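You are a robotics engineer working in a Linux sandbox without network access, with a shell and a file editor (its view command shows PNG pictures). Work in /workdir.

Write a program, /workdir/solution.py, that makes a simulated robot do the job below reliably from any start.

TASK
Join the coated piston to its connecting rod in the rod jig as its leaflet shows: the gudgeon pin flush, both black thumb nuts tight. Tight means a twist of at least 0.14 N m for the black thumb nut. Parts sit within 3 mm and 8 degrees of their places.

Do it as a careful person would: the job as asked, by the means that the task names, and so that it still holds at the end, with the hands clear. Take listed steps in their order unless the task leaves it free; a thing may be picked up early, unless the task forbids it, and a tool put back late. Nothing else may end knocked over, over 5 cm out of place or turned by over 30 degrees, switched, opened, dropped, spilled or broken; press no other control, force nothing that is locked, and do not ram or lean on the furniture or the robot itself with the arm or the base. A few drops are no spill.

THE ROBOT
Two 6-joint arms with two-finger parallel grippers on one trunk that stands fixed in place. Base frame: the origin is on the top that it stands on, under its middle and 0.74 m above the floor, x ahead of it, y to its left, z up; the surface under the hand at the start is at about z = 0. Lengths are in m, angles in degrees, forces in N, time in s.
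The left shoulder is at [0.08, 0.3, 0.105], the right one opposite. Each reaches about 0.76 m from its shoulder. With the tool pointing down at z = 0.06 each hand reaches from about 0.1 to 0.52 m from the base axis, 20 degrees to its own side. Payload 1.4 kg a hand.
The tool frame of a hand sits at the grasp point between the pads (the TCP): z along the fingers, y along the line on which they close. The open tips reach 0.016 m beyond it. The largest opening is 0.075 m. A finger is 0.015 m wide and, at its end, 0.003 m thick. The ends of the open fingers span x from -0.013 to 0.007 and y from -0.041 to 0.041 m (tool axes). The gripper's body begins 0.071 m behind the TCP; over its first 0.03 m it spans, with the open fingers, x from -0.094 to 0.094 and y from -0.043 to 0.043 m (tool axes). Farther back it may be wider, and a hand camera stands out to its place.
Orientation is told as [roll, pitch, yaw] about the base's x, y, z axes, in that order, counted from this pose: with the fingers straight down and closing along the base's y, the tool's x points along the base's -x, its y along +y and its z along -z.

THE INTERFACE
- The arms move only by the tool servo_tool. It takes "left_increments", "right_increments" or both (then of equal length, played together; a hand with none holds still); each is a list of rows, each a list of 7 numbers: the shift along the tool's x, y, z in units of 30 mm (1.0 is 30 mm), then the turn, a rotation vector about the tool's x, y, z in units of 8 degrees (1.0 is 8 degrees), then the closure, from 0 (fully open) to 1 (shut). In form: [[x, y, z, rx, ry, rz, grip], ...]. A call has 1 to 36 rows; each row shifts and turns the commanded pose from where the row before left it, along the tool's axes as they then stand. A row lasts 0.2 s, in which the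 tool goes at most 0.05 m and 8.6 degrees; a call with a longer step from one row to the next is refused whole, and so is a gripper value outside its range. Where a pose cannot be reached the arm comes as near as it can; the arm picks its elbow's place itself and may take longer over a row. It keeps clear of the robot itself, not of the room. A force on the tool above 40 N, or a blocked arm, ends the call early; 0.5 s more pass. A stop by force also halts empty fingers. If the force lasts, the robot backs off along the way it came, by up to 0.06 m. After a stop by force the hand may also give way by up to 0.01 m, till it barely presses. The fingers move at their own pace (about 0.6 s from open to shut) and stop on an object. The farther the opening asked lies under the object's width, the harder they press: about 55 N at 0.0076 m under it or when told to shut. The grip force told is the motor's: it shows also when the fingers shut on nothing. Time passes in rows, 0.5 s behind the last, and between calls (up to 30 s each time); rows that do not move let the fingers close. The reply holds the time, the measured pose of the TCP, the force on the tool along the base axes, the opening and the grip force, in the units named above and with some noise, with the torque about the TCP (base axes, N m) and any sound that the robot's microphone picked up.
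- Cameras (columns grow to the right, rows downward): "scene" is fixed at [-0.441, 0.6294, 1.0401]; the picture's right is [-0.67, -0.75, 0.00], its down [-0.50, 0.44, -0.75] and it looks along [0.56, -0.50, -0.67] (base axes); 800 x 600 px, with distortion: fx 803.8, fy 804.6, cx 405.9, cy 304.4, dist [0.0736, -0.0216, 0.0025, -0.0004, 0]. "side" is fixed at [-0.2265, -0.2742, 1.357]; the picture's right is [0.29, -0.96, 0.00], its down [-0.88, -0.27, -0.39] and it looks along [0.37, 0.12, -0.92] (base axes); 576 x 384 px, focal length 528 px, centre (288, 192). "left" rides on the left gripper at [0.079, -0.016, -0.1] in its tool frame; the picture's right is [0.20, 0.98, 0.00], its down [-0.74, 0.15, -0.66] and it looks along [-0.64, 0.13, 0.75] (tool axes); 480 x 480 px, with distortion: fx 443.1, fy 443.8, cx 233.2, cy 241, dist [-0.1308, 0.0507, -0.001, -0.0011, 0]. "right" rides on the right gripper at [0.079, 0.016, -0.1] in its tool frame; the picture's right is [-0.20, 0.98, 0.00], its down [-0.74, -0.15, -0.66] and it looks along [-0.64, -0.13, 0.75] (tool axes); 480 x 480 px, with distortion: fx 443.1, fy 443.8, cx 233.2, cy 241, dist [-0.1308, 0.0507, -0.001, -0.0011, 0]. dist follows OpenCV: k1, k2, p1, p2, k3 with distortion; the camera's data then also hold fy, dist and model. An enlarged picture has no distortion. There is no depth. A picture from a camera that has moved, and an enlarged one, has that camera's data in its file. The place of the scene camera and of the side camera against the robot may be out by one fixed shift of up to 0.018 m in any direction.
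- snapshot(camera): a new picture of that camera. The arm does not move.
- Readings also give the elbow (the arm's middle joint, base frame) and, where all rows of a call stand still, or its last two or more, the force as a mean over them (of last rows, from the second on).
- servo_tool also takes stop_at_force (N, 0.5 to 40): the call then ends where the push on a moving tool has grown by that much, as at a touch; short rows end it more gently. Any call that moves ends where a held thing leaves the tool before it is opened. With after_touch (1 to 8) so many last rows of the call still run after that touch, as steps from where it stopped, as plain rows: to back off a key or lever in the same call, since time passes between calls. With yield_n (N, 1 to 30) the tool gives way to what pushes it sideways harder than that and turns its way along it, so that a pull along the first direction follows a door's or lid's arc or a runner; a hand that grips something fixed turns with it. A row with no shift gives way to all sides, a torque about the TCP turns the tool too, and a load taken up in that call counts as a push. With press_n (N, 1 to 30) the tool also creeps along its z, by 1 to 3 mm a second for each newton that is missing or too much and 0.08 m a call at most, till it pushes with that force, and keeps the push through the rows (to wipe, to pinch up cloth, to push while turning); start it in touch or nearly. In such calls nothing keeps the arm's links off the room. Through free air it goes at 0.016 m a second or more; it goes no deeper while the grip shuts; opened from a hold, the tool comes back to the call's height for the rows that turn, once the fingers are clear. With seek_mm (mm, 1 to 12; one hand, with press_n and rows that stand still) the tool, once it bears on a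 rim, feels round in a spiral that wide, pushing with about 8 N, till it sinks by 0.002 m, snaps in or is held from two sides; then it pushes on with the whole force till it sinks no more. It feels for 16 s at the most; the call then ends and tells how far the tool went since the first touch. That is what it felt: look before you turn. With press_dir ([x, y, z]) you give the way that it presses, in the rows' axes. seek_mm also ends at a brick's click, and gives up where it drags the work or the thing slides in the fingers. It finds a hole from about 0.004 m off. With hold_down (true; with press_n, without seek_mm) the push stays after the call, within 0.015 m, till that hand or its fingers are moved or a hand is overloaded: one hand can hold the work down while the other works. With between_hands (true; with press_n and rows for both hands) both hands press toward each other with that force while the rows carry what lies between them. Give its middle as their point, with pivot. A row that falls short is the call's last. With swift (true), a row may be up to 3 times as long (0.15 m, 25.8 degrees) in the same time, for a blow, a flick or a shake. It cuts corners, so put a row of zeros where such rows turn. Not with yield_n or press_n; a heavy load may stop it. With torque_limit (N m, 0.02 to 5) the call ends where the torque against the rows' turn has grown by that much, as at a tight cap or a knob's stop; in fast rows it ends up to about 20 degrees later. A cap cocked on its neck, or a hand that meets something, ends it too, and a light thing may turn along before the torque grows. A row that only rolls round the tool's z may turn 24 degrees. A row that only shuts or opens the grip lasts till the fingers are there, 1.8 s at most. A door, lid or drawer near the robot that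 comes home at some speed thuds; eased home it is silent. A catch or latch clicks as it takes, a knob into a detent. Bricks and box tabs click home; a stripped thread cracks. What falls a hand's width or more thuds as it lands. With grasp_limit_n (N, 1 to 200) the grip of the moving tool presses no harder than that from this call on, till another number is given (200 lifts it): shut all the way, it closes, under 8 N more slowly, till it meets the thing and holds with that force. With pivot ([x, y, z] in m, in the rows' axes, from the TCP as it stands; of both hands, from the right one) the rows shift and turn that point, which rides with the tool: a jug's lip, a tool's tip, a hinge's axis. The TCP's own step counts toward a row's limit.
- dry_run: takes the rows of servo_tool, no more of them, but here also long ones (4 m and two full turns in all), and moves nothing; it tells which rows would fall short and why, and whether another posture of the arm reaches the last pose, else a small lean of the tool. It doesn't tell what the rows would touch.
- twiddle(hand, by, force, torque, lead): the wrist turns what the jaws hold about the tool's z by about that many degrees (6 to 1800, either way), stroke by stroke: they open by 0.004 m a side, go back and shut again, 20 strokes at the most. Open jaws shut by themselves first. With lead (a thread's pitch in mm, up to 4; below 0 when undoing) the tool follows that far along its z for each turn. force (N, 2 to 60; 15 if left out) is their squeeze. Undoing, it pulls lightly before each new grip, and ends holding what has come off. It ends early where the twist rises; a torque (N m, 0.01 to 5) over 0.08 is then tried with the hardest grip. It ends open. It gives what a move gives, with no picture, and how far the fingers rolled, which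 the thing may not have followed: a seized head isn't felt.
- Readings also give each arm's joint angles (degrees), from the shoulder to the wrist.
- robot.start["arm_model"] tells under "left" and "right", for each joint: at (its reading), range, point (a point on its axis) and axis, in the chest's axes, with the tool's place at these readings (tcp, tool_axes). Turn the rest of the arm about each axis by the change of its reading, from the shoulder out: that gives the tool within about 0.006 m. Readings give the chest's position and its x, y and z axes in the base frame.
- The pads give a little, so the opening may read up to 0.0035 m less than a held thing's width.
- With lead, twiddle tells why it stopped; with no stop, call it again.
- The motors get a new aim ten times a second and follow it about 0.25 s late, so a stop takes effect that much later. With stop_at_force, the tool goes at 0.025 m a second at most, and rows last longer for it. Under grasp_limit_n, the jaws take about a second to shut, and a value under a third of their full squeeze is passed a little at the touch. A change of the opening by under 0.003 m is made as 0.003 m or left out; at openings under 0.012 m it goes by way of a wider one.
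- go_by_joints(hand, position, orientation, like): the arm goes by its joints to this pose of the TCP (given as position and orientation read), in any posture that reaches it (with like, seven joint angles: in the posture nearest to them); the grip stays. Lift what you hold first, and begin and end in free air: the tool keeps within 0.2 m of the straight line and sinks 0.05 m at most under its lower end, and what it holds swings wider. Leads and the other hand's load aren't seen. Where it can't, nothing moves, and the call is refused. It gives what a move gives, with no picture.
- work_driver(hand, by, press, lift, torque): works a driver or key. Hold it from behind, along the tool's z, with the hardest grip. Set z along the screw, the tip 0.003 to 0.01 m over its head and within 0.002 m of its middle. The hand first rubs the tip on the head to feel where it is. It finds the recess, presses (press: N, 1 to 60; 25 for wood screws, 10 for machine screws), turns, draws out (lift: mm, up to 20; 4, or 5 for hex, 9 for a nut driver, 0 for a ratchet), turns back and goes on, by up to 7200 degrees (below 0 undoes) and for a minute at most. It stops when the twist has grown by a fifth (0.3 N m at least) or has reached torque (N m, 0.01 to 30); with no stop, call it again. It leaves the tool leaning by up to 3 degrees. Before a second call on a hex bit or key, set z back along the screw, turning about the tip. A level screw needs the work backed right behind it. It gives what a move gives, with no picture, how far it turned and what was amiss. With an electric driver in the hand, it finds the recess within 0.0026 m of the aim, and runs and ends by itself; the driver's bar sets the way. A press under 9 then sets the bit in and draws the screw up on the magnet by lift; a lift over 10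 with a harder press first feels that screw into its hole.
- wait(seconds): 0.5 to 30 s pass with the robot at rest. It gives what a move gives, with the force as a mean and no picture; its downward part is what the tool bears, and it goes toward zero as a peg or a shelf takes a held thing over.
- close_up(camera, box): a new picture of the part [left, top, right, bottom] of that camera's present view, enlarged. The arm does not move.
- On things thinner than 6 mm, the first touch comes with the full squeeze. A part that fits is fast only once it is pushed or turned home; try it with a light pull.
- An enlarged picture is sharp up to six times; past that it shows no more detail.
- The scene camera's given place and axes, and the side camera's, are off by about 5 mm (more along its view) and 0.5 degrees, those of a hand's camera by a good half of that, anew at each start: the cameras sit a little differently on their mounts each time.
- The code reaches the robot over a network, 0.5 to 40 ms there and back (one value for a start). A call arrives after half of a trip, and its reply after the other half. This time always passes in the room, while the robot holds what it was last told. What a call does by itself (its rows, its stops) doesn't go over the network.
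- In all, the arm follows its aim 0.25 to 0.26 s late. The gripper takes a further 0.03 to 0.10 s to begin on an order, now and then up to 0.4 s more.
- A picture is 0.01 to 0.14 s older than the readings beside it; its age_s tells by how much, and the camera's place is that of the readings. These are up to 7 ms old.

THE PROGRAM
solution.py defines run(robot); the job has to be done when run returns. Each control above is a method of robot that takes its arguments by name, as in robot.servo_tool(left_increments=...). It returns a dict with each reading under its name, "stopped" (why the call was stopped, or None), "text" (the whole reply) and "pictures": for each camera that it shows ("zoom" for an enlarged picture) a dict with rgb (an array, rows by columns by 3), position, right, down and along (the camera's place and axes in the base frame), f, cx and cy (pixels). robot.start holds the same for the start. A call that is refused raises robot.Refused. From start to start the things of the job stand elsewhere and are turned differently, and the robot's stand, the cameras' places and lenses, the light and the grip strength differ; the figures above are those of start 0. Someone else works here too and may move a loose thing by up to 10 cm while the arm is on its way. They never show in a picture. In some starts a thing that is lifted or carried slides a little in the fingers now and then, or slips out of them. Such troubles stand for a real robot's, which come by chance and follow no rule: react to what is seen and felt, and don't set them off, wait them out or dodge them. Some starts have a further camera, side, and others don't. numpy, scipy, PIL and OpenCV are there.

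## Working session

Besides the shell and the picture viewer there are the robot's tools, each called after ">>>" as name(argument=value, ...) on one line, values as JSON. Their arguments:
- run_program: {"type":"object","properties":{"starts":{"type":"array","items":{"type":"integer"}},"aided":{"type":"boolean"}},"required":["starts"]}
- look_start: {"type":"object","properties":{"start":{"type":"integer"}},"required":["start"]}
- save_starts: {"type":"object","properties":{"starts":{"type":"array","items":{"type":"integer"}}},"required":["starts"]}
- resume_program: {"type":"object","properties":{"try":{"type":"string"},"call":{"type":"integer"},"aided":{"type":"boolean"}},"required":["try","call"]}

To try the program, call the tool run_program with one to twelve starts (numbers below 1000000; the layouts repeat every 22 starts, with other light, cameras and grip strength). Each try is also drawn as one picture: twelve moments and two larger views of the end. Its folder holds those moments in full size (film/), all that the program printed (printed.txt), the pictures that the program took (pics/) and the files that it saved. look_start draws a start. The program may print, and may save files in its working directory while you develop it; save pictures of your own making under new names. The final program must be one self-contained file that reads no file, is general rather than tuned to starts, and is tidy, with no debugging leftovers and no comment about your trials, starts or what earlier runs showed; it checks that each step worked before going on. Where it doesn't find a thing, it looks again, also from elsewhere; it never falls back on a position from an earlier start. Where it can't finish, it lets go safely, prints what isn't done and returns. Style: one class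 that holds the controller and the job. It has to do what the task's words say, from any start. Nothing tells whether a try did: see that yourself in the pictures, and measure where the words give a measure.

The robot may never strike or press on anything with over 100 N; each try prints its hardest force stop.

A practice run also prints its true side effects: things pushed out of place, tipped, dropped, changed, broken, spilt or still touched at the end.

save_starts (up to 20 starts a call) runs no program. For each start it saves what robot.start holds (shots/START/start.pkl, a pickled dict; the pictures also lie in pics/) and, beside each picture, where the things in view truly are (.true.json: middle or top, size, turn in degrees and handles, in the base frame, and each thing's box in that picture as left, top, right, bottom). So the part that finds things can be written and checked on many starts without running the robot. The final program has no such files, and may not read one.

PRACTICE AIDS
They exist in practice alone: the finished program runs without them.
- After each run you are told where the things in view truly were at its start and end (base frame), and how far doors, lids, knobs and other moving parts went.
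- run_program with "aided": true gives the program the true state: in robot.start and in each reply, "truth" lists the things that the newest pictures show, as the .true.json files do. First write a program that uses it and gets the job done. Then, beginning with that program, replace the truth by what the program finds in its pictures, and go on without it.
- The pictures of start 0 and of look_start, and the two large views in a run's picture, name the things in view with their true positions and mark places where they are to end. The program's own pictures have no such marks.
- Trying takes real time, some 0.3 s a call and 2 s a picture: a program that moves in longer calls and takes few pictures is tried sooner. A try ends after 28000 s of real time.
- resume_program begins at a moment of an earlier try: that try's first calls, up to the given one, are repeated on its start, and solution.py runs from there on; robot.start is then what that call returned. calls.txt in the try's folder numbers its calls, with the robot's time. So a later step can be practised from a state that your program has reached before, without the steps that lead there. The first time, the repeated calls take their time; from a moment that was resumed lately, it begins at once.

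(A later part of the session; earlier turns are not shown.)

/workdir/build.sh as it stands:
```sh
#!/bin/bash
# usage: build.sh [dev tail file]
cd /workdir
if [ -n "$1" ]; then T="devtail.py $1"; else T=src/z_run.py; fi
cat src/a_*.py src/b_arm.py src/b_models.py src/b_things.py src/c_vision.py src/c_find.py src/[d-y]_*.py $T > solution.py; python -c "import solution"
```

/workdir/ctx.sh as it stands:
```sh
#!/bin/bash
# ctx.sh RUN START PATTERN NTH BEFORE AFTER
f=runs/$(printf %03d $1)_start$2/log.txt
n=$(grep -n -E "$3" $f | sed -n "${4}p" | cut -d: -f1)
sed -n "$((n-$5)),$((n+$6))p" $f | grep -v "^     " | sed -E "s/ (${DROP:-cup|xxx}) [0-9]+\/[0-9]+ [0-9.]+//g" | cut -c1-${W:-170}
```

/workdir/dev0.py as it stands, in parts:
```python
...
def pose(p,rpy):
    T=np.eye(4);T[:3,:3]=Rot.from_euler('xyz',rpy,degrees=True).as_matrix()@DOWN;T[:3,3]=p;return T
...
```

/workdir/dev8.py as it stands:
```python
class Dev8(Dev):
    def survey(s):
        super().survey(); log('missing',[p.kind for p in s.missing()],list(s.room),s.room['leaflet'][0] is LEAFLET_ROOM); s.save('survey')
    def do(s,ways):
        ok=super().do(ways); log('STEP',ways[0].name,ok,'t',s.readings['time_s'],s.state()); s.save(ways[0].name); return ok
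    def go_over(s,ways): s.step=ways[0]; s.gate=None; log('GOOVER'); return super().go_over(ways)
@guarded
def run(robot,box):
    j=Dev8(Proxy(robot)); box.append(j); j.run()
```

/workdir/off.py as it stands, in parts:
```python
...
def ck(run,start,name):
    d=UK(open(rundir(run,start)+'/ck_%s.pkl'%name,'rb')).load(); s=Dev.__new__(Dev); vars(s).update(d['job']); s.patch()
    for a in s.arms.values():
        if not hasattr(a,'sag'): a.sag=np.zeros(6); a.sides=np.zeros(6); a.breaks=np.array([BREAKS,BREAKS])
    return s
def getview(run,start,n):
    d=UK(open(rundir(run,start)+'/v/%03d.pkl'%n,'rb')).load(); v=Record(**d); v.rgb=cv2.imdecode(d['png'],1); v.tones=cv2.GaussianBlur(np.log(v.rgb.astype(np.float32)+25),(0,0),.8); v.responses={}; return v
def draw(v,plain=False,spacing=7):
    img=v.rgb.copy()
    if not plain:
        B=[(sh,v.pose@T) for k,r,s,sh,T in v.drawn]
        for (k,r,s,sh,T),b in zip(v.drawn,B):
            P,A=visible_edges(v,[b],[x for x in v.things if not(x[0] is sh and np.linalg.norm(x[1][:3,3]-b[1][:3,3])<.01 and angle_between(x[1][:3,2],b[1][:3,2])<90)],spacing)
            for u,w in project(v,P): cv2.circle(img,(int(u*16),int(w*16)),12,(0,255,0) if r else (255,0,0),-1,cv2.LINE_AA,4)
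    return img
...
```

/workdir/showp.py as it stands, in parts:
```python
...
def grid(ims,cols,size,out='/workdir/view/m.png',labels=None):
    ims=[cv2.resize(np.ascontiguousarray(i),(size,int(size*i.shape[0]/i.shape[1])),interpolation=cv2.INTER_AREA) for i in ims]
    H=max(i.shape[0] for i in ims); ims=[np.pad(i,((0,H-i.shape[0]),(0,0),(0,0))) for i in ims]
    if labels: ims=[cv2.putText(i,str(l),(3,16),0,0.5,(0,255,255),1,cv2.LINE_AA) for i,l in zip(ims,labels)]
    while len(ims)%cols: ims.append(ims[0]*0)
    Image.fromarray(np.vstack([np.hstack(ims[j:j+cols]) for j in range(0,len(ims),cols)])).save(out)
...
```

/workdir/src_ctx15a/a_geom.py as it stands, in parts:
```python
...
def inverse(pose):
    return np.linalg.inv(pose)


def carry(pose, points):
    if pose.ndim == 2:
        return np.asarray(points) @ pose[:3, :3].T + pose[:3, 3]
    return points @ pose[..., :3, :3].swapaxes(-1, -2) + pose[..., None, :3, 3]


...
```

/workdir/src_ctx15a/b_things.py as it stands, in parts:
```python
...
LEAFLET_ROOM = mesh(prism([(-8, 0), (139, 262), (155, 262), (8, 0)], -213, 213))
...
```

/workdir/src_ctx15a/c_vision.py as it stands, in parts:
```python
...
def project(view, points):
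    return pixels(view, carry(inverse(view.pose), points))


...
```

View /workdir/view/m.png

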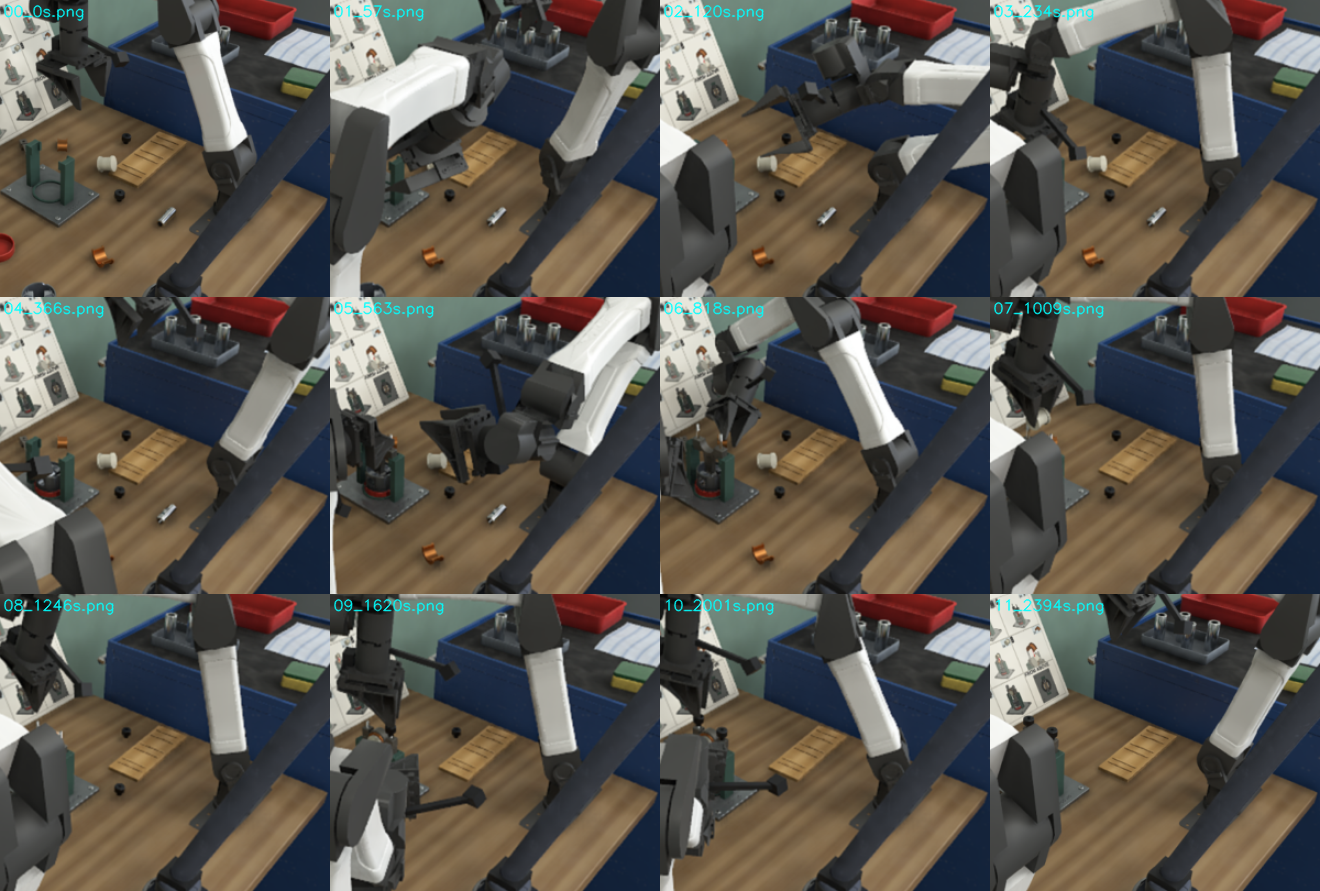

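```bash
cd /workdir && ./build.sh dev8.py && rm -rf src_ctx15b && cp -r src src_ctx15b
```

```text
(no output)
```

>>> run_program(starts=[21,43,65,42,1048,1053,1058,1039,1041,1042,1044,1045])

```text
start 21: the program ran to its end; ended at 2358 s after 1475 calls; force stops 0; side effects: none; picture: runs/043_start21/film.png
truly, at the start (base frame, m): 
truly, at the end (base frame, m): crown guard middle [0.345, -0.21, 0.016], turned -114.0 degrees; coated piston middle [0.345, -0.21, 0.034], turned -1.0 degrees; connecting rod middle [0.346, -0.21, 0.086], turned -180.0 degrees; gudgeon pin middle [0.345, -0.21, 0.04], turned -1.0 degrees; bearing shell middle [0.346, -0.21, 0.103], turned -180.0 degrees; shell keeper middle [0.346, -0.21, 0.112], turned 0.0 degrees; bearing shell middle [0.346, -0.21, 0.123], turned -179.0 degrees; rod cap middle [0.345, -0.21, 0.125], turned -180.0 degrees; black thumb nut middle [0.318, -0.21, 0.14], turned -101.0 degrees; black thumb nut middle [0.374, -0.21, 0.139], turned -63.0 degrees; wide bright piston middle [0.245, 0.28, 0.023], turned -65.0 degrees; narrow bright piston middle [0.327, 0.28, 0.02], turned -130.0 degrees; wide bright piston middle [0.327, 0.185, 0.023], turned 10.0 degrees; narrow bright piston middle [0.245, 0.185, 0.02], turned -20.0 degrees; ribbed parts rest middle [0.265, -0.41, 0.005], turned -90.0 degrees; marking pallet middle [0.345, 0.46, 0.045], turned -90.0 degrees
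At the cup: the spool is not where it was.
The piston is on its rod: the pin is flush and both nuts are tight.
cpu 615

start 43: the program ran to its end; ended at 2410 s after 1579 calls; force stops 0; side effects: none; picture: runs/043_start43/film.png
truly, at the start (base frame, m): 
truly, at the end (base frame, m): crown guard middle [0.345, -0.21, 0.016], turned -111.0 degrees; coated piston middle [0.345, -0.21, 0.034], turned 0.0 degrees; connecting rod middle [0.345, -0.21, 0.086], turned -180.0 degrees; gudgeon pin middle [0.345, -0.21, 0.04], turned 0.0 degrees; bearing shell middle [0.346, -0.21, 0.103], turned -180.0 degrees; shell keeper middle [0.346, -0.211, 0.112], turned -180.0 degrees; bearing shell middle [0.346, -0.21, 0.123], turned 180.0 degrees; rod cap middle [0.346, -0.21, 0.125], turned -180.0 degrees; black thumb nut middle [0.318, -0.21, 0.14], turned -111.0 degrees; black thumb nut middle [0.374, -0.21, 0.139], turned -55.0 degrees; wide bright piston middle [0.245, 0.28, 0.023], turned -65.0 degrees; wide bright piston middle [0.327, 0.185, 0.023], turned 10.0 degrees; narrow bright piston middle [0.245, 0.185, 0.02], turned -20.0 degrees; ribbed parts rest middle [0.265, -0.41, 0.005], turned -90.0 degrees; mask plate middle [0.457, 0.222, 0.013], turned -90.0 degrees; rod leaflet middle [0.647, -0.206, 0.133], turned -90.0 degrees
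The piston is on its rod: the pin is flush and both nuts are tight.
cpu 461

start 65: the program ran to its end; ended at 2425 s after 1670 calls; force stops 0; side effects: none; picture: runs/043_start65/film.png
truly, at the start (base frame, m): 
truly, at the end (base frame, m): crown guard middle [0.345, -0.21, 0.016], turned -120.0 degrees; coated piston middle [0.345, -0.21, 0.034], turned 0.0 degrees; connecting rod middle [0.345, -0.21, 0.086], turned 179.0 degrees; gudgeon pin middle [0.345, -0.21, 0.04], turned 0.0 degrees; bearing shell middle [0.346, -0.21, 0.103], turned 179.0 degrees; shell keeper middle [0.346, -0.211, 0.112], turned -1.0 degrees; bearing shell middle [0.346, -0.21, 0.123], turned 179.0 degrees; rod cap middle [0.345, -0.21, 0.125], turned 179.0 degrees; black thumb nut middle [0.318, -0.21, 0.14], turned -105.0 degrees; black thumb nut middle [0.374, -0.21, 0.139], turned -46.0 degrees; wide bright piston middle [0.245, 0.28, 0.023], turned -65.0 degrees; narrow bright piston middle [0.327, 0.28, 0.02], turned -130.0 degrees; wide bright piston middle [0.327, 0.185, 0.023], turned 10.0 degrees; narrow bright piston middle [0.245, 0.185, 0.02], turned -20.0 degrees; ribbed parts rest middle [0.265, -0.41, 0.005], turned -90.0 degrees; marking pallet middle [0.345, 0.46, 0.045], turned -90.0 degrees
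The piston is on its rod: the pin is flush and both nuts are tight.
cpu 471

start 42: the program ran to its end; ended at 2427 s after 1541 calls; force stops 0; side effects: none; picture: runs/043_start42/film.png
truly, at the start (base frame, m): 
truly, at the end (base frame, m): crown guard middle [0.345, -0.11, 0.016], turned -102.0 degrees; coated piston middle [0.345, -0.11, 0.034], turned 0.0 degrees; connecting rod middle [0.346, -0.11, 0.086], turned -180.0 degrees; gudgeon pin middle [0.345, -0.11, 0.04], turned 0.0 degrees; bearing shell middle [0.346, -0.11, 0.103], turned 0.0 degrees; shell keeper middle [0.346, -0.111, 0.112], turned 0.0 degrees; bearing shell middle [0.346, -0.111, 0.123], turned 180.0 degrees; rod cap middle [0.345, -0.111, 0.125], turned 0.0 degrees; black thumb nut middle [0.374, -0.11, 0.14], turned -106.0 degrees; black thumb nut middle [0.318, -0.11, 0.14], turned 107.0 degrees; wide bright piston middle [0.327, 0.285, 0.023], turned 10.0 degrees; narrow bright piston middle [0.245, 0.285, 0.02], turned -20.0 degrees; narrow bright piston middle [0.327, 0.38, 0.02], turned -130.0 degrees; ribbed parts rest middle [0.265, -0.31, 0.005], turned -90.0 degrees; mask plate middle [0.457, 0.322, 0.013], turned -90.0 degrees; steel piston pin middle [0.396, -0.58, 0.167], turned 0.0 degrees
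At the cap: the cap is not where it was.
The piston is on its rod: the pin is flush and both nuts are tight.
cpu 451

start 1048: the program ran to its end; ended at 1733 s after 1077 calls; force stops 0; side effects: none; picture: runs/043_start1048/film.png
truly, at the start (base frame, m): 
truly, at the end (base frame, m): 
At the gudgeon pin: the hand was held up on its way to the pin.
At the gudgeon pin: the hand was held up on its way to the pin.
At the gudgeon pin: the hand was held up on its way to the pin.
At the gudgeon pin: the hand was held up on its way to the pin.
At the gudgeon pin: the hand was held up on its way to the pin.
At the gudgeon pin: the hand was held up on its way to the pin.
At the gudgeon pin: the gudgeon pin did not go home.
At the gudgeon pin: the pin did not stay where it was put.
At the gudgeon pin: the gudgeon pin did not go home.
Not done: gudgeon pin, lower shell, journal, upper shell, cap, near nut, far nut.
cpu 1072

start 1053: the program ran to its end; ended at 2448 s after 1575 calls; force stops 0; side effects: none; picture: runs/043_start1053/film.png
truly, at the start (base frame, m): 
truly, at the end (base frame, m): crown guard middle [0.295, -0.11, 0.016], turned -120.0 degrees; coated piston middle [0.295, -0.11, 0.034], turned 180.0 degrees; connecting rod middle [0.295, -0.11, 0.086], turned -179.0 degrees; gudgeon pin middle [0.295, -0.11, 0.04], turned -180.0 degrees; bearing shell middle [0.296, -0.11, 0.103], turned -179.0 degrees; shell keeper middle [0.296, -0.111, 0.112], turned 1.0 degrees; bearing shell middle [0.296, -0.11, 0.123], turned -179.0 degrees; rod cap middle [0.295, -0.11, 0.125], turned -179.0 degrees; black thumb nut middle [0.324, -0.11, 0.139], turned -165.0 degrees; black thumb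 nut middle [0.268, -0.11, 0.14], turned 58.0 degrees; wide bright piston middle [0.277, 0.285, 0.023], turned 10.0 degrees; narrow bright piston middle [0.195, 0.285, 0.02], turned -20.0 degrees; mask plate middle [0.407, 0.322, 0.013], turned -90.0 degrees; wide bright piston middle [0.195, 0.38, 0.023], turned -65.0 degrees; ribbed parts rest middle [0.215, -0.31, 0.005], turned -90.0 degrees; steel piston pin middle [0.346, -0.58, 0.167], turned 0.0 degrees
At the lower shell: the shell has slid in the fingers.
At the lower shell: the shell is not where it was.
The piston is on its rod: the pin is flush and both nuts are tight.
cpu 459

start 1058: the program ran to its end; ended at 2295 s after 1494 calls; force stops 0; side effects: none; picture: runs/043_start1058/film.png
truly, at the start (base frame, m): 
truly, at the end (base frame, m): crown guard middle [0.345, -0.21, 0.016], turned -119.0 degrees; coated piston middle [0.345, -0.21, 0.034], turned -180.0 degrees; connecting rod middle [0.345, -0.21, 0.086], turned 180.0 degrees; gudgeon pin middle [0.345, -0.21, 0.04], turned -180.0 degrees; bearing shell middle [0.346, -0.21, 0.103], turned 0.0 degrees; shell keeper middle [0.346, -0.21, 0.112], turned 180.0 degrees; bearing shell middle [0.346, -0.21, 0.123], turned 180.0 degrees; rod cap middle [0.346, -0.21, 0.125], turned 179.0 degrees; black thumb nut middle [0.318, -0.21, 0.14], turned 11.0 degrees; black thumb nut middle [0.374, -0.21, 0.139], turned 16.0 degrees; wide bright piston middle [0.245, 0.28, 0.023], turned -65.0 degrees; narrow bright piston middle [0.327, 0.28, 0.02], turned -130.0 degrees; wide bright piston middle [0.327, 0.185, 0.023], turned 10.0 degrees; narrow bright piston middle [0.245, 0.185, 0.02], turned -20.0 degrees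; ribbed parts rest middle [0.265, -0.41, 0.005], turned -90.0 degrees; marking pallet middle [0.345, 0.46, 0.045], turned -90.0 degrees
The piston is on its rod: the pin is flush and both nuts are tight.
cpu 426

start 1039: the program ran to its end; ended at 2434 s after 1496 calls; force stops 0; side effects: none; picture: runs/043_start1039/film.png
truly, at the start (base frame, m): 
truly, at the end (base frame, m): crown guard middle [0.345, -0.21, 0.016], turned -129.0 degrees; coated piston middle [0.345, -0.21, 0.034], turned 0.0 degrees; connecting rod middle [0.346, -0.21, 0.086], turned -180.0 degrees; gudgeon pin middle [0.345, -0.21, 0.04], turned 0.0 degrees; bearing shell middle [0.346, -0.211, 0.103], turned -180.0 degrees; shell keeper middle [0.346, -0.211, 0.112], turned 0.0 degrees; bearing shell middle [0.346, -0.21, 0.123], turned 0.0 degrees; rod cap middle [0.346, -0.211, 0.125], turned -180.0 degrees; black thumb nut middle [0.374, -0.21, 0.139], turned -104.0 degrees; black thumb nut middle [0.318, -0.21, 0.14], turned -137.0 degrees; narrow bright piston middle [0.327, 0.28, 0.02], turned -130.0 degrees; wide bright piston middle [0.245, 0.28, 0.023], turned -65.0 degrees; wide bright piston middle [0.327, 0.185, 0.023], turned 10.0 degrees; narrow bright piston middle [0.245, 0.185, 0.02], turned -20.0 degrees; ribbed parts rest middle [0.265, -0.41, 0.005], turned -90.0 degrees; marking pallet middle [0.345, 0.46, 0.045], turned -90.0 degrees
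At the gudgeon pin: the pin is not in the hand.
At the gudgeon pin: the hand was held up on its way to the pin.
The piston is on its rod: the pin is flush and both nuts are tight.
cpu 467

start 1041: the program ran to its end; ended at 2207 s after 1372 calls; force stops 0; side effects: none; picture: runs/043_start1041/film.png
truly, at the start (base frame, m): 
truly, at the end (base frame, m): crown guard middle [0.296, -0.06, 0.016], turned -156.0 degrees; coated piston middle [0.296, -0.06, 0.034], turned -1.0 degrees; connecting rod middle [0.295, -0.06, 0.086], turned -180.0 degrees; gudgeon pin middle [0.295, -0.061, 0.04], turned 180.0 degrees; bearing shell middle [0.294, -0.061, 0.103], turned 0.0 degrees; shell keeper middle [0.294, -0.061, 0.112], turned -180.0 degrees; bearing shell middle [0.294, -0.061, 0.123], turned 180.0 degrees; rod cap middle [0.293, -0.06, 0.125], turned -180.0 degrees; black thumb nut middle [0.322, -0.06, 0.14], turned 32.0 degrees; black thumb nut middle [0.266, -0.061, 0.139], turned -97.0 degrees; wide bright piston middle [0.277, 0.335, 0.023], turned 10.0 degrees; steel piston pin middle [0.346, -0.53, 0.167], turned 0.0 degrees; steel piston pin middle [0.272, -0.53, 0.167], turned 0.0 degrees; narrow bright piston middle [0.277, 0.43, 0.02], turned -130.0 degrees; grey pin tray middle [0.29, -0.55, 0.143], turned 0.0 degrees; ribbed parts rest middle [0.215, -0.26, 0.005], turned -90.0 degrees
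At the gudgeon pin: the pin is not where it was.
The piston is on its rod: the pin is flush and both nuts are tight.
cpu 447

start 1042: the program ran to its end; ended at 2286 s after 1476 calls; force stops 0; side effects: none; picture: runs/043_start1042/film.png
truly, at the start (base frame, m): 
truly, at the end (base frame, m): crown guard middle [0.295, -0.06, 0.016], turned 32.0 degrees; coated piston middle [0.295, -0.06, 0.034], turned 179.0 degrees; connecting rod middle [0.296, -0.06, 0.086], turned 180.0 degrees; gudgeon pin middle [0.295, -0.06, 0.04], turned -1.0 degrees; bearing shell middle [0.296, -0.06, 0.103], turned 0.0 degrees; shell keeper middle [0.296, -0.061, 0.112], turned 180.0 degrees; bearing shell middle [0.295, -0.06, 0.123], turned 180.0 degrees; rod cap middle [0.296, -0.06, 0.125], turned 180.0 degrees; black thumb nut middle [0.324, -0.06, 0.14], turned -54.0 degrees; black thumb nut middle [0.268, -0.06, 0.14], turned -109.0 degrees; wide bright piston middle [0.277, 0.335, 0.023], turned 10.0 degrees; steel piston pin middle [0.272, -0.53, 0.167], turned 0.0 degrees; steel piston pin middle [0.346, -0.53, 0.167], turned 0.0 degrees; narrow bright piston middle [0.195, 0.335, 0.02], turned -20.0 degrees; grey pin tray middle [0.29, -0.55, 0.143], turned 0.0 degrees; ribbed parts rest middle [0.218, -0.243, 0.005], turned -90.0 degrees
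The piston is on its rod: the pin is flush and both nuts are tight.
cpu 453

start 1044: the program ran to its end; ended at 2500 s after 1709 calls; force stops 0; side effects: none; picture: runs/043_start1044/film.png
truly, at the start (base frame, m): 
truly, at the end (base frame, m): crown guard middle [0.295, -0.06, 0.016], turned -160.0 degrees; coated piston middle [0.295, -0.06, 0.034], turned 0.0 degrees; connecting rod middle [0.295, -0.06, 0.086], turned 180.0 degrees; gudgeon pin middle [0.295, -0.061, 0.04], turned 0.0 degrees; bearing shell middle [0.296, -0.06, 0.103], turned 0.0 degrees; shell keeper middle [0.296, -0.06, 0.113], turned 180.0 degrees; bearing shell middle [0.296, -0.06, 0.123], turned -180.0 degrees; rod cap middle [0.296, -0.06, 0.125], turned 180.0 degrees; black thumb nut middle [0.268, -0.06, 0.14], turned 28.0 degrees; black thumb nut middle [0.324, -0.06, 0.139], turned 60.0 degrees; wide bright piston middle [0.277, 0.335, 0.023], turned 10.0 degrees; steel piston pin middle [0.346, -0.53, 0.167], turned 0.0 degrees; steel piston pin middle [0.272, -0.53, 0.167], turned 0.0 degrees; narrow bright piston middle [0.195, 0.335, 0.02], turned -20.0 degrees; narrow bright piston middle [0.277, 0.43, 0.02], turned -130.0 degrees; grey pin tray middle [0.29, -0.55, 0.143], turned 0.0 degrees
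At the piston: the piston is not where it was.
At the upper shell: the shell is not in the hand.
The piston is on its rod: the pin is flush and both nuts are tight.
cpu 473

start 1045: the program ran to its end; ended at 3327 s after 1819 calls; force stops 0; side effects: none; picture: runs/043_start1045/film.png
truly, at the start (base frame, m): 
truly, at the end (base frame, m): crown guard middle [0.296, -0.06, 0.016], turned 104.0 degrees; coated piston middle [0.296, -0.06, 0.034], turned 0.0 degrees; connecting rod middle [0.295, -0.06, 0.086], turned 180.0 degrees; gudgeon pin middle [0.296, -0.06, 0.04], turned 0.0 degrees; bearing shell middle [0.294, -0.061, 0.103], turned 0.0 degrees; shell keeper middle [0.294, -0.061, 0.112], turned 0.0 degrees; bearing shell middle [0.293, -0.06, 0.123], turned 179.0 degrees; rod cap middle [0.294, -0.061, 0.125], turned 179.0 degrees; black thumb nut middle [0.478, 0.074, 0.009], turned -19.0 degrees; black thumb nut middle [0.358, -0.13, 0.01], turned 39.0 degrees; wide bright piston middle [0.277, 0.335, 0.023], turned 10.0 degrees; steel piston pin middle [0.272, -0.53, 0.167], turned 0.0 degrees; steel piston pin middle [0.346, -0.53, 0.167], turned 0.0 degrees; narrow bright piston middle [0.195, 0.335, 0.02], turned -20.0 degrees; narrow bright piston middle [0.277, 0.43, 0.02], turned -130.0 degrees; ribbed parts rest middle [0.215, -0.26, 0.005], turned -90.0 degrees
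At the near nut: the nut is not in the hand.
At the near nut: the nut is not in the hand.
At the near nut: a nut was not found.
At the near nut: a nut was not found.
At the near nut: a nut was not found.
At the near nut: a nut was not found.
At the near nut: a nut was not found.
At the near nut: a nut was not found.
At the near nut: a nut was not found.
Not done: near nut, far nut, gudgeon pin.
cpu 574
```

```bash
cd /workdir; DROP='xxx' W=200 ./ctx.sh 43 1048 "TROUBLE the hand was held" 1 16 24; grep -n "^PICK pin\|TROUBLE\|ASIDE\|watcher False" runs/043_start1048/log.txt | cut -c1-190
```

```text
STEP rod True t 694.3 
CHECKPOINT rod call 488 t 694.3 cpu 182
 open_up pin right 12.9 room 2.0 22s
 open_up pin right 8.5 room 2.0 4s
PICK pin RELAY right 13.2 at [ 284.94 -168.65    8.14] tilts [19, 19] tcp [ 0.   24.52 10.61] z [ 0.   -0.34 -0.94] x [ 0.    0.94 -0.34] way None cpu 327
  grip right 26.0 -> 25.1 0.1
  #166 r   jig 53/336 1.3 pin 66/204 12.7
  settle True 3 2.4 -> [-0.17 -0.04  0.02 |-0.04  0.29  0.04] F [1.6, 1.3, 0.5]
  #167 r   jig 67/316 1.1 pin 74/228 3.9
  settle False 1 3.9 -> [ 1.07 -0.20 -3.55 |-0.15 -0.25 -0.22] F [-3.1, -3.9, 0.8]
  #168 r   jig 64/267 1.2 pin 76/225 1.7
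  settle False 2 3.3 -> [-0.34  0.49 -3.17 |-0.33  0.14 -0.24] F [-0.1, -1.7, 1.7]
  settle False 8 3.2 -> [ 0.85  0.56 -4.12 |-0.00 -0.65 -0.16] F [-0.2, -3.2, 3.2]
TROUBLE the hand was held up on its way to the pin
REGROUP gudgeon pin
  ident pin True 0.5 #170 score 0.61 shown 1.00 colour 0.52 around 0.01 [ 282.24 -156.37    6.97]
regrouped; missing []
 open_up pin right 12.9 room 2.0 21s
 open_up pin right 9.2 room 2.0 9s
PICK pin RELAY right 16.1 at [ 282.45 -157.9    10.5 ] tilts [21, 8] tcp [ -0.   -20.77  10.34] z [ 0.    0.26 -0.97] x [-0.   -0.97 -0.26] way None cpu 470
  grip right 26.0 -> 25.1 0.1
  #171 r   jig 60/485 0.7 pin 66/226 7.2
  settle True 2 2.5 -> [ 0.37  0.07 -1.38 |-0.16 -0.39  0.16] F [-1.2, 0.1, 0.4]
  #172 r   jig 69/302 1.6 pin 68/225 3.6
  settle False 1 17.1 -> [-1.43 -1.31 -16.31 |-1.53  1.10  0.29] F [-6.9, -8.2, 15.9]
  #173 r   jig 69/328 1.1 pin 71/226 0.9
  settle False 1 16.4 -> [-2.26 -1.29 -15.62 |-1.67  1.45  0.37] F [-6.1, -9.9, 14.9]
  settle False 1 15.9 -> [-2.27 -1.30 -15.62 |-1.75  1.40  0.38] F [-6.9, -8.3, 15.1]
TROUBLE the hand was held up on its way to the pin
REGROUP gudgeon pin
  ident pin False 0.5 #175 score 0.58 shown 0.87 colour 0.53 around 0.02 [ 280.99 -160.22   10.  ]
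  bearings #176 r True  jig 63/431 3.8 
  ident pin True 0.45 #177 score 0.52 shown 1.00 colour 0.60 around 0.03 [ 282.4  -160.85   12.22]
regrouped; missing []
 open_up pin right 12.9 room 2.0 21s
 open_up pin right 8.0 room 2.0 4s
PICK pin RELAY right 14.1 at [ 282.39 -160.88    8.38] tilts [21, 50] tcp [ 1.75 21.66  9.9 ] z [-0.16 -0.34 -0.93] x [-0.06  0.94 -0.34] way None cpu 576
  grip right 26.0 -> 25.1 0.1
14:ASIDE of ['spool']
265:PICK pin RELAY right 13.2 at [ 284.94 -168.65    8.14] tilts [19, 19] tcp [ 0.   24.52 10.61] z [ 0.   -0.34 -0.94] x [ 0.    0.94 -0.34] way None cpu 327
274:TROUBLE the hand was held up on its way to the pin
280:PICK pin RELAY right 16.1 at [ 282.45 -157.9    10.5 ] tilts [21, 8] tcp [ -0.   -20.77  10.34] z [ 0.    0.26 -0.97] x [-0.   -0.97 -0.26] way None cpu 470
289:TROUBLE the hand was held up on its way to the pin
297:PICK pin RELAY right 14.1 at [ 282.39 -160.88    8.38] tilts [21, 50] tcp [ 1.75 21.66  9.9 ] z [-0.16 -0.34 -0.93] x [-0.06  0.94 -0.34] way None cpu 576
306:TROUBLE the hand was held up on its way to the pin
312:PICK pin RELAY right 11.9 at [ 283.38 -160.34    8.15] tilts [19, 19] tcp [ 0.   21.66 10.05] z [ 0.   -0.34 -0.94] x [ 0.    0.94 -0.34] way None cpu 681
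321:TROUBLE the hand was held up on its way to the pin
327:PICK pin RELAY right 9.6 at [ 282.25 -158.89    8.01] tilts [20, 20] tcp [ 0.   21.66 10.05] z [ 0.   -0.34 -0.94] x [ 0.    0.94 -0.34] way None cpu 796
336:TROUBLE the hand was held up on its way to the pin
342:PICK pin RELAY right 9.5 at [ 280.56 -158.41    8.48] tilts [21, 21] tcp [ 0.   21.66 10.05] z [ 0.   -0.34 -0.94] x [ 0.    0.94 -0.34] way None cpu 911
351:TROUBLE the hand was held up on its way to the pin
356:PICK pin gudgeon pin right 15.7 at [ 282.37 -160.99   16.98] tilts [45, 35] tcp [ -0.   -26.19   7.33] z [ 0.    0.57 -0.82] x [-0.   -0.82 -0.57] way [-0. -1. -0.] cpu 963
442:TROUBLE the gudgeon pin did not go home
448:TROUBLE in regroup 7, in empty_hands
465:PICK pin gudgeon pin right 11.7 at [ 288.48 -174.96    8.36] tilts [19, 29] tcp [-6.85 15.5  11.86] z [ 0.5   0.   -0.87] x [ 0. -1. -0.] way [0. 1. 0.] cpu 1032
552:TROUBLE the gudgeon pin did not go home
```

```bash
cd /workdir && DROP='xxx' W=170 ./ctx.sh 43 1045 "TROUBLE the nut is not in" 1 14 62
```

```text
CHECKPOINT cap call 983 t 1336.1 cpu 311
 open_up nut right 11.1 room 2.0 0s
PICK nut near nut right 17.3 at [ 437.11 -156.81    0.03] tilts [19, 20] tcp [-1.86 -6.93 22.03] z [ 0.09  0.33 -0.94] x [-0.24 -0.91 -0.34] way [0. 0. 1.] cpu 312
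  grip right 30.0 -> 30.3 0.0
  #380 r   nut 72/242 3.6
  settle True 1 2.7 -> [ 0.51 -0.36 -0.81 |-0.02 -0.38  0.18] F [1.0, 0.3, -0.3]
  #381 r   nut 73/232 0.4
  settle True 1 3.0 -> [ 0.52 -0.03  0.55 | 0.28 -0.43  0.04] F [-0.5, -0.6, 0.2]
  #382 r   nut 75/228 0.7
  settle True 0 0.5 -> [ 0.26  0.15  0.29 | 0.25 -0.38  0.24] F [-0.5, -0.6, 0.2]
  settle True 0 0.5 -> [ 0.26  0.15  0.29 | 0.25 -0.38  0.24] F [-0.5, -0.6, 0.2]
  grip right 0.0 -> 19.0 19.2
  #383 r   nut 80/186 1.5
  STOPPED right stopped in row 6 (right hand): the held thing left the tool; the commanded pose is now the measured one []
TROUBLE the nut is not in the hand
REGROUP near nut
  grip right 26.0 -> 25.8 0.0
  bearings #384 r True  jig 65/478 2.3 
 watcher True az -139 el 55 d 213
  bearings #385 l True  jig 63/344 1.6 
 watcher True az 45 el 56 d 226
  #386 l [-1.35  0.12 26.64 | 0.51 -0.36 -0.11]  jig 66/98 1.2 rod 57/61 4.2 spo 62/48 0.7 she 65/54 0.9 cap 67/122 2.0 !nut* 23/195 27.8
  #387 r [-1.56  0.26 26.87 | 0.51 -0.37 -0.01]  jig 57/329 0.8 pis 50/33 1.5 rod 56/186 0.5 spo 78/153 0.3 she 72/160 0.6 cap 66/310 1.1 !nut* 20/249 21.3
  ident nut True 0.5 #389 score 0.61 shown 1.00 colour 0.79 around 0.00 [421.15 -65.76 -10.48]
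regrouped; missing []
 open_up nut right 11.0 room 2.0 0s
PICK nut near nut right 17.8 at [417.63 -65.47   0.05] tilts [14, 15] tcp [-4.56 -4.56 22.62] z [ 0.18  0.18 -0.97] x [-0.68 -0.68 -0.26] way [0. 0. 1.] cpu 324
  grip right 30.0 -> 29.9 0.0
  #390 r   nut 60/240 9.3
  settle True 1 3.0 -> [ 0.37  0.41  1.40 | 0.55 -0.02  0.27] F [-0.4, -1.0, 0.3]
  #391 r   nut 57/227 4.4
  settle True 3 4.0 -> [ 0.53  0.36  0.63 | 0.06 -0.13  0.18] F [3.3, 1.1, 1.1]
  #392 r   nut 59/226 3.1
  settle True 0 0.6 -> [ 0.46  0.33  0.18 |-0.01 -0.10  0.28] F [3.3, 1.1, 1.1]
  settle True 0 0.6 -> [ 0.46  0.33  0.18 |-0.01 -0.10  0.28] F [3.3, 1.1, 1.1]
  grip right 0.0 -> 17.7 20.1
  #393 r   nut 55/177 3.3
  STOPPED right stopped in row 11 (right hand): the held thing left the tool; the commanded pose is now the measured one []
TROUBLE the nut is not in the hand
REGROUP near nut
  grip right 26.0 -> 25.8 0.0
  bearings #394 r True  jig 64/230 5.5 
 watcher True az -100 el 56 d 215
  bearings #395 l True  jig 67/515 1.0 
 watcher True az 141 el 56 d 201
  #396 l [-1.38 -1.17 23.15 |-0.18 -0.04  0.30]  jig 62/267 1.8 pis 69/63 1.3 rod 53/188 2.7 spo 77/109 0.6 she 74/128 0.5 cap 71/292 1.4 !nut* 19/257 14.4
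  #397 r [-1.36 -1.17 23.15 |-0.17 -0.01  0.28]  jig 63/204 0.8 rod 50/74 1.3 spo 80/144 0.4 she 75/169 1.9 cap 66/230 1.0 !nut* 25/265 27.0
  bearings #425 r True  jig 54/425 2.4 AFTER jig 63/204 0.8 rod 50/74 1.3 spo 80/144 0.4 she 75/169 1.9 cap 66/230 1.0 !nut* 25/265 27.0 jig 67/390 1.2 jig 62/463 5.2 jig
 watcher True az -102 el 56 d 226
  bearings #426 l True  jig 60/450 1.1 
 watcher True az 103 el 55 d 217
  #427 l [ 0.03  0.00 -0.03 |-0.00  0.02 -0.01]  jig 69/300 0.8 pis 52/167 1.6 rod 51/128 2.2 spo 80/114 0.4 she 74/108 1.5 cap 68/195 0.3 !nut* 31/154 21.5
  #428 r [ 0.00  0.00 -0.02 | 0.01  0.04  0.02]  jig 59/359 1.5 cup 63/60 3.5 pis 53/217 3.9 rod 53/157 1.1 spo 74/163 0.8 she 76/173 0.3 cap 64/321 0.7 !nut* 34/85 20.6
regrouped; missing ['nut']
TROUBLE a nut was not found
REGROUP near nut
  bearings #429 r True  jig 56/332 1.2 AFTER jig 59/359 1.5 cup 63/60 3.5 pis 53/217 3.9 rod 53/157 1.1 spo 74/163 0.8 she 76/173 0.3 cap 64/321 0.7 !nut* 34/85 20.6
 watcher True az -98 el 55 d 210
  bearings #430 l True  jig 67/327 1.3 
 watcher True az 108 el 54 d 247
  #431 l [-1.29 -1.17 23.14 |-0.17  0.04  0.29]  jig 65/90 3.0 rod 55/137 2.8 spo 80/98 1.0 she 72/81 2.8 cap 64/238 1.2 !nut* 27/208 38.8
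  #432 r [-1.35 -1.17 23.15 |-0.18  0.01  0.31]  jig 60/231 0.7 cup 60/35 1.8 pis 64/90 2.5 rod 55/118 0.9 spo 76/108 0.8 she 76/137 1.2 cap 67/304 0.8 !nut* 29/158 41.3
  bearings #458 r True  jig 62/472 3.7 AFTER jig 60/231 0.7 cup 60/35 1.8 pis 64/90 2.5 rod 55/118 0.9 spo 76/108 0.8 she 76/137 1.2 cap 67/304 0.8 !nut* 29/158 41.3 jig 
 watcher True az -117 el 56 d 227
  bearings #459 l True  jig 64/365 1.9 
 watcher True az 87 el 55 d 194
  #460 l [-0.01  0.01  0.01 |-0.01  0.02 -0.01]  jig 65/250 0.8 pis 57/184 2.4 rod 57/118 1.0 spo 81/157 0.8 she 71/112 2.4 cap 74/211 0.7 !nut* 28/139 21.2
  #461 r [ 0.01  0.01  0.03 |-0.00  0.02  0.00]  jig 64/230 0.4 pis 63/255 3.6 rod 55/167 0.5 spo 74/119 0.7 she 73/180 2.6 cap 59/281 0.2 !nut* 28/230 15.0
regrouped; missing ['nut']
TROUBLE a nut was not found
REGROUP near nut
  bearings #462 r True  jig 56/219 3.0 AFTER jig 64/230 0.4 pis 63/255 3.6 rod 55/167 0.5 spo 74/119 0.7 she 73/180 2.6 cap 59/281 0.2 !nut* 28/230 15.0
 watcher True az -106 el 54 d 208
  bearings #463 l True  jig 70/387 1.9 
 watcher True az 151 el 54 d 199
  #464 l [-1.34 -1.14 23.19 |-0.20  0.02  0.32]  jig 70/310 0.8 pis 73/90 1.4 rod 50/201 1.6 spo 72/97 0.8 she 72/127 1.7 cap 69/335 0.5 !nut* 21/240 14.0
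  #465 r [-1.34 -1.15 23.18 |-0.19  0.02  0.32]  jig 60/149 1.4 rod 52/102 0.3 spo 83/114 0.1 she 73/146 0.6 cap 63/248 0.9 !nut* 28/239 26.3
```

```bash
cd /workdir && grep -n "def table_cells" -A42 src/g_look.py; grep -n "^LEAFLET\|^WORK_AREA\|^FURNITURE\|^TRAY" -A3 src/b_things.py; cat > t131.py <<'EOF'
from off import *
run,st=int(sys.argv[1]),int(sys.argv[2]); P=np.array(eval(sys.argv[3])); a,b=int(sys.argv[4]),int(sys.argv[5])
ims=[];lab=[]
for n in range(a,b):
    try: v=getview(run,st,n)
    except Exception: continue
    c=carry(inverse(v.pose),P)
    if c[2]<.05: continue
    u=project(v,P)
    if (u>20).all() and (u<460).all():
        img=v.rgb.copy(); cv2.circle(img,u.round().astype(int),22,(0,255,0),1); ims.append(img); lab.append('%d %s'%(n,v.camera))
print(lab); grid(ims[:6],3,420,labels=lab[:6])
EOF
python t131.py 43 1045 "[.485,.072,.009]" 394 460
```

```text
275:    def table_cells(self, apart=0.1):
276-        """Spots of the table where a part may lie: not under the leaflet, and apart from the robot."""
277-        cells = carry(self.jig.pose, list(product(np.arange(-0.23, 0.27, 0.035), np.arange(-0.32, 0.32, 0.035), [0])))
278-        for centre in (ARM_BASE['left'], ARM_BASE['right'], np.eye(4)):
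279-            cells = cells[np.linalg.norm(cells - centre[:3, 3], axis=1) > apart]
280-        leaflet, pose = self.room['leaflet']
281-        beyond = (carry(inverse(pose), cells)[:, :2] > leaflet.points[:, :2].min(0)).all(1)
282-        beyond &= carry(inverse(pose), cells)[:, 1] < leaflet.points[:, 1].max()
283-        return cells[(cells[:, 0] > 0.06) & ~beyond]
256:LEAFLET = mesh(prism([(0, 0), (147, 258), (149, 258), (2, 0)], -206, 206))
257:LEAFLET_ROOM = mesh(prism([(-8, 0), (139, 262), (155, 262), (8, 0)], -213, 213))
258:TRAY_HEIGHT = 7
259:TRAY = mesh(block(-35.2, 35.2, -100.6, 100.6, 0, TRAY_HEIGHT))
260:FURNITURE = mesh(block(-400, 380, -700, -345, -20, 155), block(-60, 90, -530, -450, 0, 205),
261-                 block(-450, -310, -560, -420, 0, 420), block(370, 380, -600, 750, 0, 600),
262-                 block(-130, 175, 345, 600, 0, 50), prism([(175, 0), (370, 0), (323, 260)], 350, 750))
263:LEAFLET_ZONE = mesh(prism([(175, 0), (370, 0), (323, 260)], -350, 350))
264:WORK_AREA = mesh(block(-280, 290, -345, 335, 0, 45))
['394 right', '395 left', '398 right', '403 right', '406 right', '408 right', '414 right', '418 right', '423 right', '424 left', '435 right', '440 right', '441 right', '446 right', '447 right', '452 right', '457 right', '458 right']
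```

View /workdir/view/m.png

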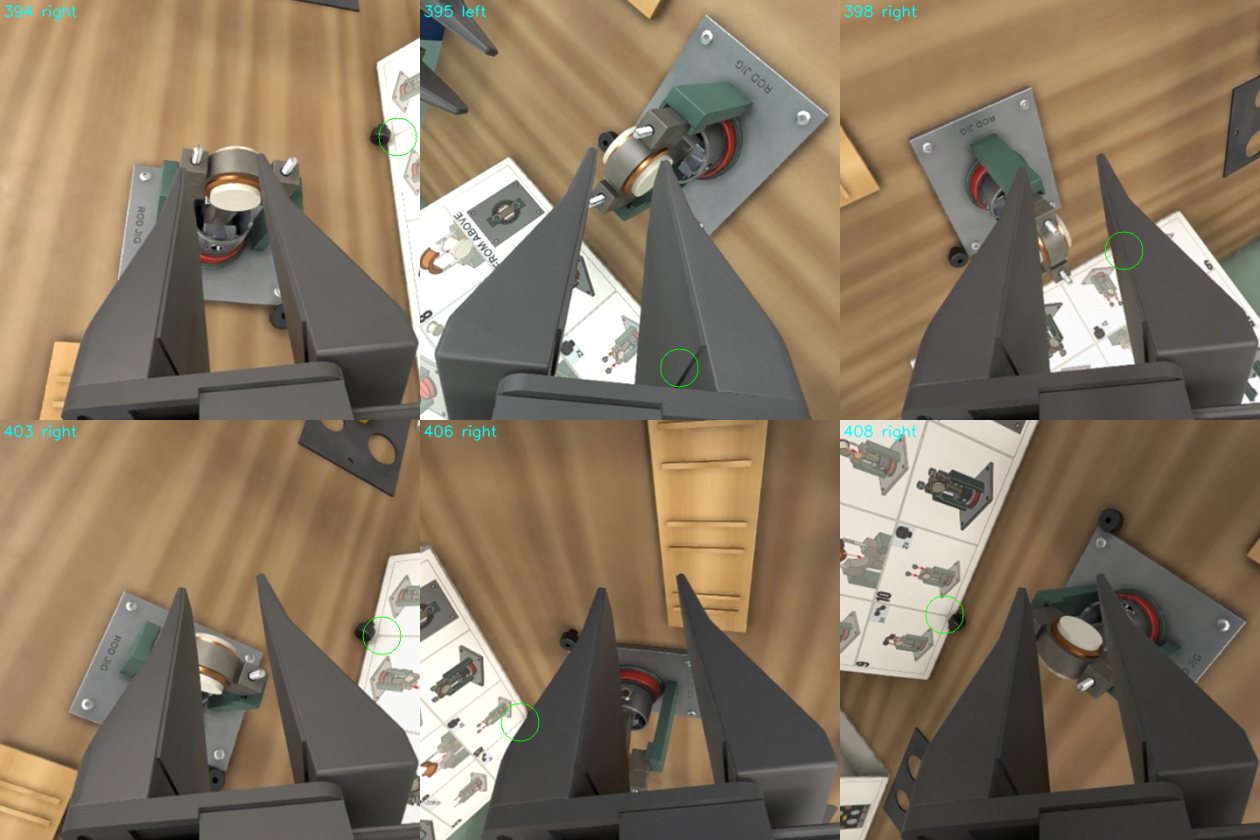

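```bash
cd /workdir && cat > t132.py <<'EOF'
from off import *
ims=[];lab=[]
for n in (382,389,392,393): ims.append(draw(getview(43,1045,n))); lab.append(str(n))
P=np.array([.478,.072,.009])
for n in (394,403,408,414,418,423,424,435):
    v=getview(43,1045,n); u=project(v,P).round().astype(int); img=cv2.copyMakeBorder(v.rgb,50,50,50,50,0)[u[1]:u[1]+100,u[0]:u[0]+100]; ims.append(cv2.resize(img,(480,480),interpolation=cv2.INTER_CUBIC)); lab.append(str(n))
grid(ims,4,320,labels=lab)
j=ck(43,1045,'cap'); print(j.room['leaflet'][1].round(3), j.jig.pose[:3,3], j.room['leaflet'][0] is LEAFLET_ROOM)
EOF
python t132.py; sed -n 202,224p src/g_look.py; sed -n 240,274p src/g_look.py
```

```text
[[ 1.   -0.01  0.01  0.46]
 [ 0.01  1.   -0.01 -0.03]
 [-0.01  0.01  1.    0.  ]
 [ 0.    0.    0.    1.  ]] [ 0.28 -0.06  0.  ] True
    def leaflet_in(self, view, jig):
        """How clearly a view from afar shows the leaflet, and the room to leave for it: a whole strip if it is not seen."""
        poses = [jig @ frame((0.2, y, 0)) @ turned(EZ, yaw) for y in (-0.1, 0, 0.1) for yaw in range(-8, 9, 2)]
        white = colour_maps(view, self.wood[view.camera])['white']
        covered = silhouette(view, view.screens, 4)
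        fits = search(view, LEAFLET, poses, [], FLAT * [1, 1, 0.1, 0.2, 0.2, 1], 0.06, 6)
        for each in fits:
            each.shown, each.colour, each.around = colour_match(view, white, LEAFLET, each.pose, covered)
        best = max(fits, key=lambda each: each.score * np.sqrt(each.shown) * (each.colour - each.around + 0.1))
        if best.score < 0.5 or best.shown < 0.25 or best.colour < max(0.5, best.around) or abs(best.pose[2, 3]) > 0.06:
            return 0, (LEAFLET_ZONE, jig)
        return best.score * best.shown, (LEAFLET_ROOM, lowered(view.pose[:3, 3], LEAFLET, best.pose))

    def find_tray(self, view):
        """Looks for the tray beside the jig, in each view that shows more of its outline than those before."""
        usual = self.jig.pose @ frame((-0.08, -0.2, 0))
        shown = len(visible_edges(view, [(TRAY, usual)], [], 4)[0])
        if shown > max(60, self.tray_shown):
            best = search(view, TRAY, [usual @ turned(EZ, yaw) for yaw in range(-6, 7, 3)], [], FLAT, 0.04)[0]
            if best.score > 0.55:
                self.room['tray'], self.tray_shown = (TRAY, lowered(view.pose[:3, 3], TRAY, best.pose)), shown

    def park(self, hand):
                if self.sight(view, self.jig):
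                    good += 1
                    if good > 1:
                        yield view
        if good < 3:
            raise Trouble('the %s hand could not see the jig' % hand)

    def cells_shown(self, view, cells, screens):
        """Tells for each spot of the table whether a view shows it, and all round it, sharply enough."""
        points = (cells[:, None] + [[0.03, 0, 0.01], [-0.03, 0, 0.01], [0, 0.03, 0.01], [0, -0.03, 0.01]]).reshape(-1, 3)
        seen = carry(inverse(view.pose), points)
        spots = pixels(view, seen)
        shown = ((spots > 0) & (spots < view.size)).all(1) & (np.linalg.norm(seen, axis=1) < 0.5)
        shown &= unit(view.pose[:3, 3] - points)[:, 2] > 0.6
        shown[shown] = ~hidden(view, seen[shown], front_triangles(view, screens + [(POSTS, self.jig.pose)]))
        return shown.reshape(-1, 4).all(1)

    def scanning_views(self, hand, cells):
        """Takes views from above, one by one, till the hand has seen what it can of some spots of the table."""
        arm = self.arms[hand]
        options = np.concatenate([self.viewpoints(hand, cell, (0.25, 0.42), (50, 90), 300)[:10]
                                  for cell in cells[::len(cells) // 25 + 1]] + [np.zeros((0, 6))])
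        lens, shown = Record(**vars(self.lenses[hand])), np.zeros((len(options), len(cells)), bool)
        for k, tool in enumerate(forward(arm.base, options)):
            lens.pose = tool @ arm.mount
            shown[k] = self.cells_shown(lens, cells, hand_bodies(tool, arm.opening))
        while shown.any():
            choice = np.argmax(shown.sum(1))
            shown[choice] = False
            if self.travel(hand, options[choice]):
                view = self.picture(hand)
                self.sight(view, self.jig)
                shown &= ~self.cells_shown(view, cells, view.screens)
                yield view
```

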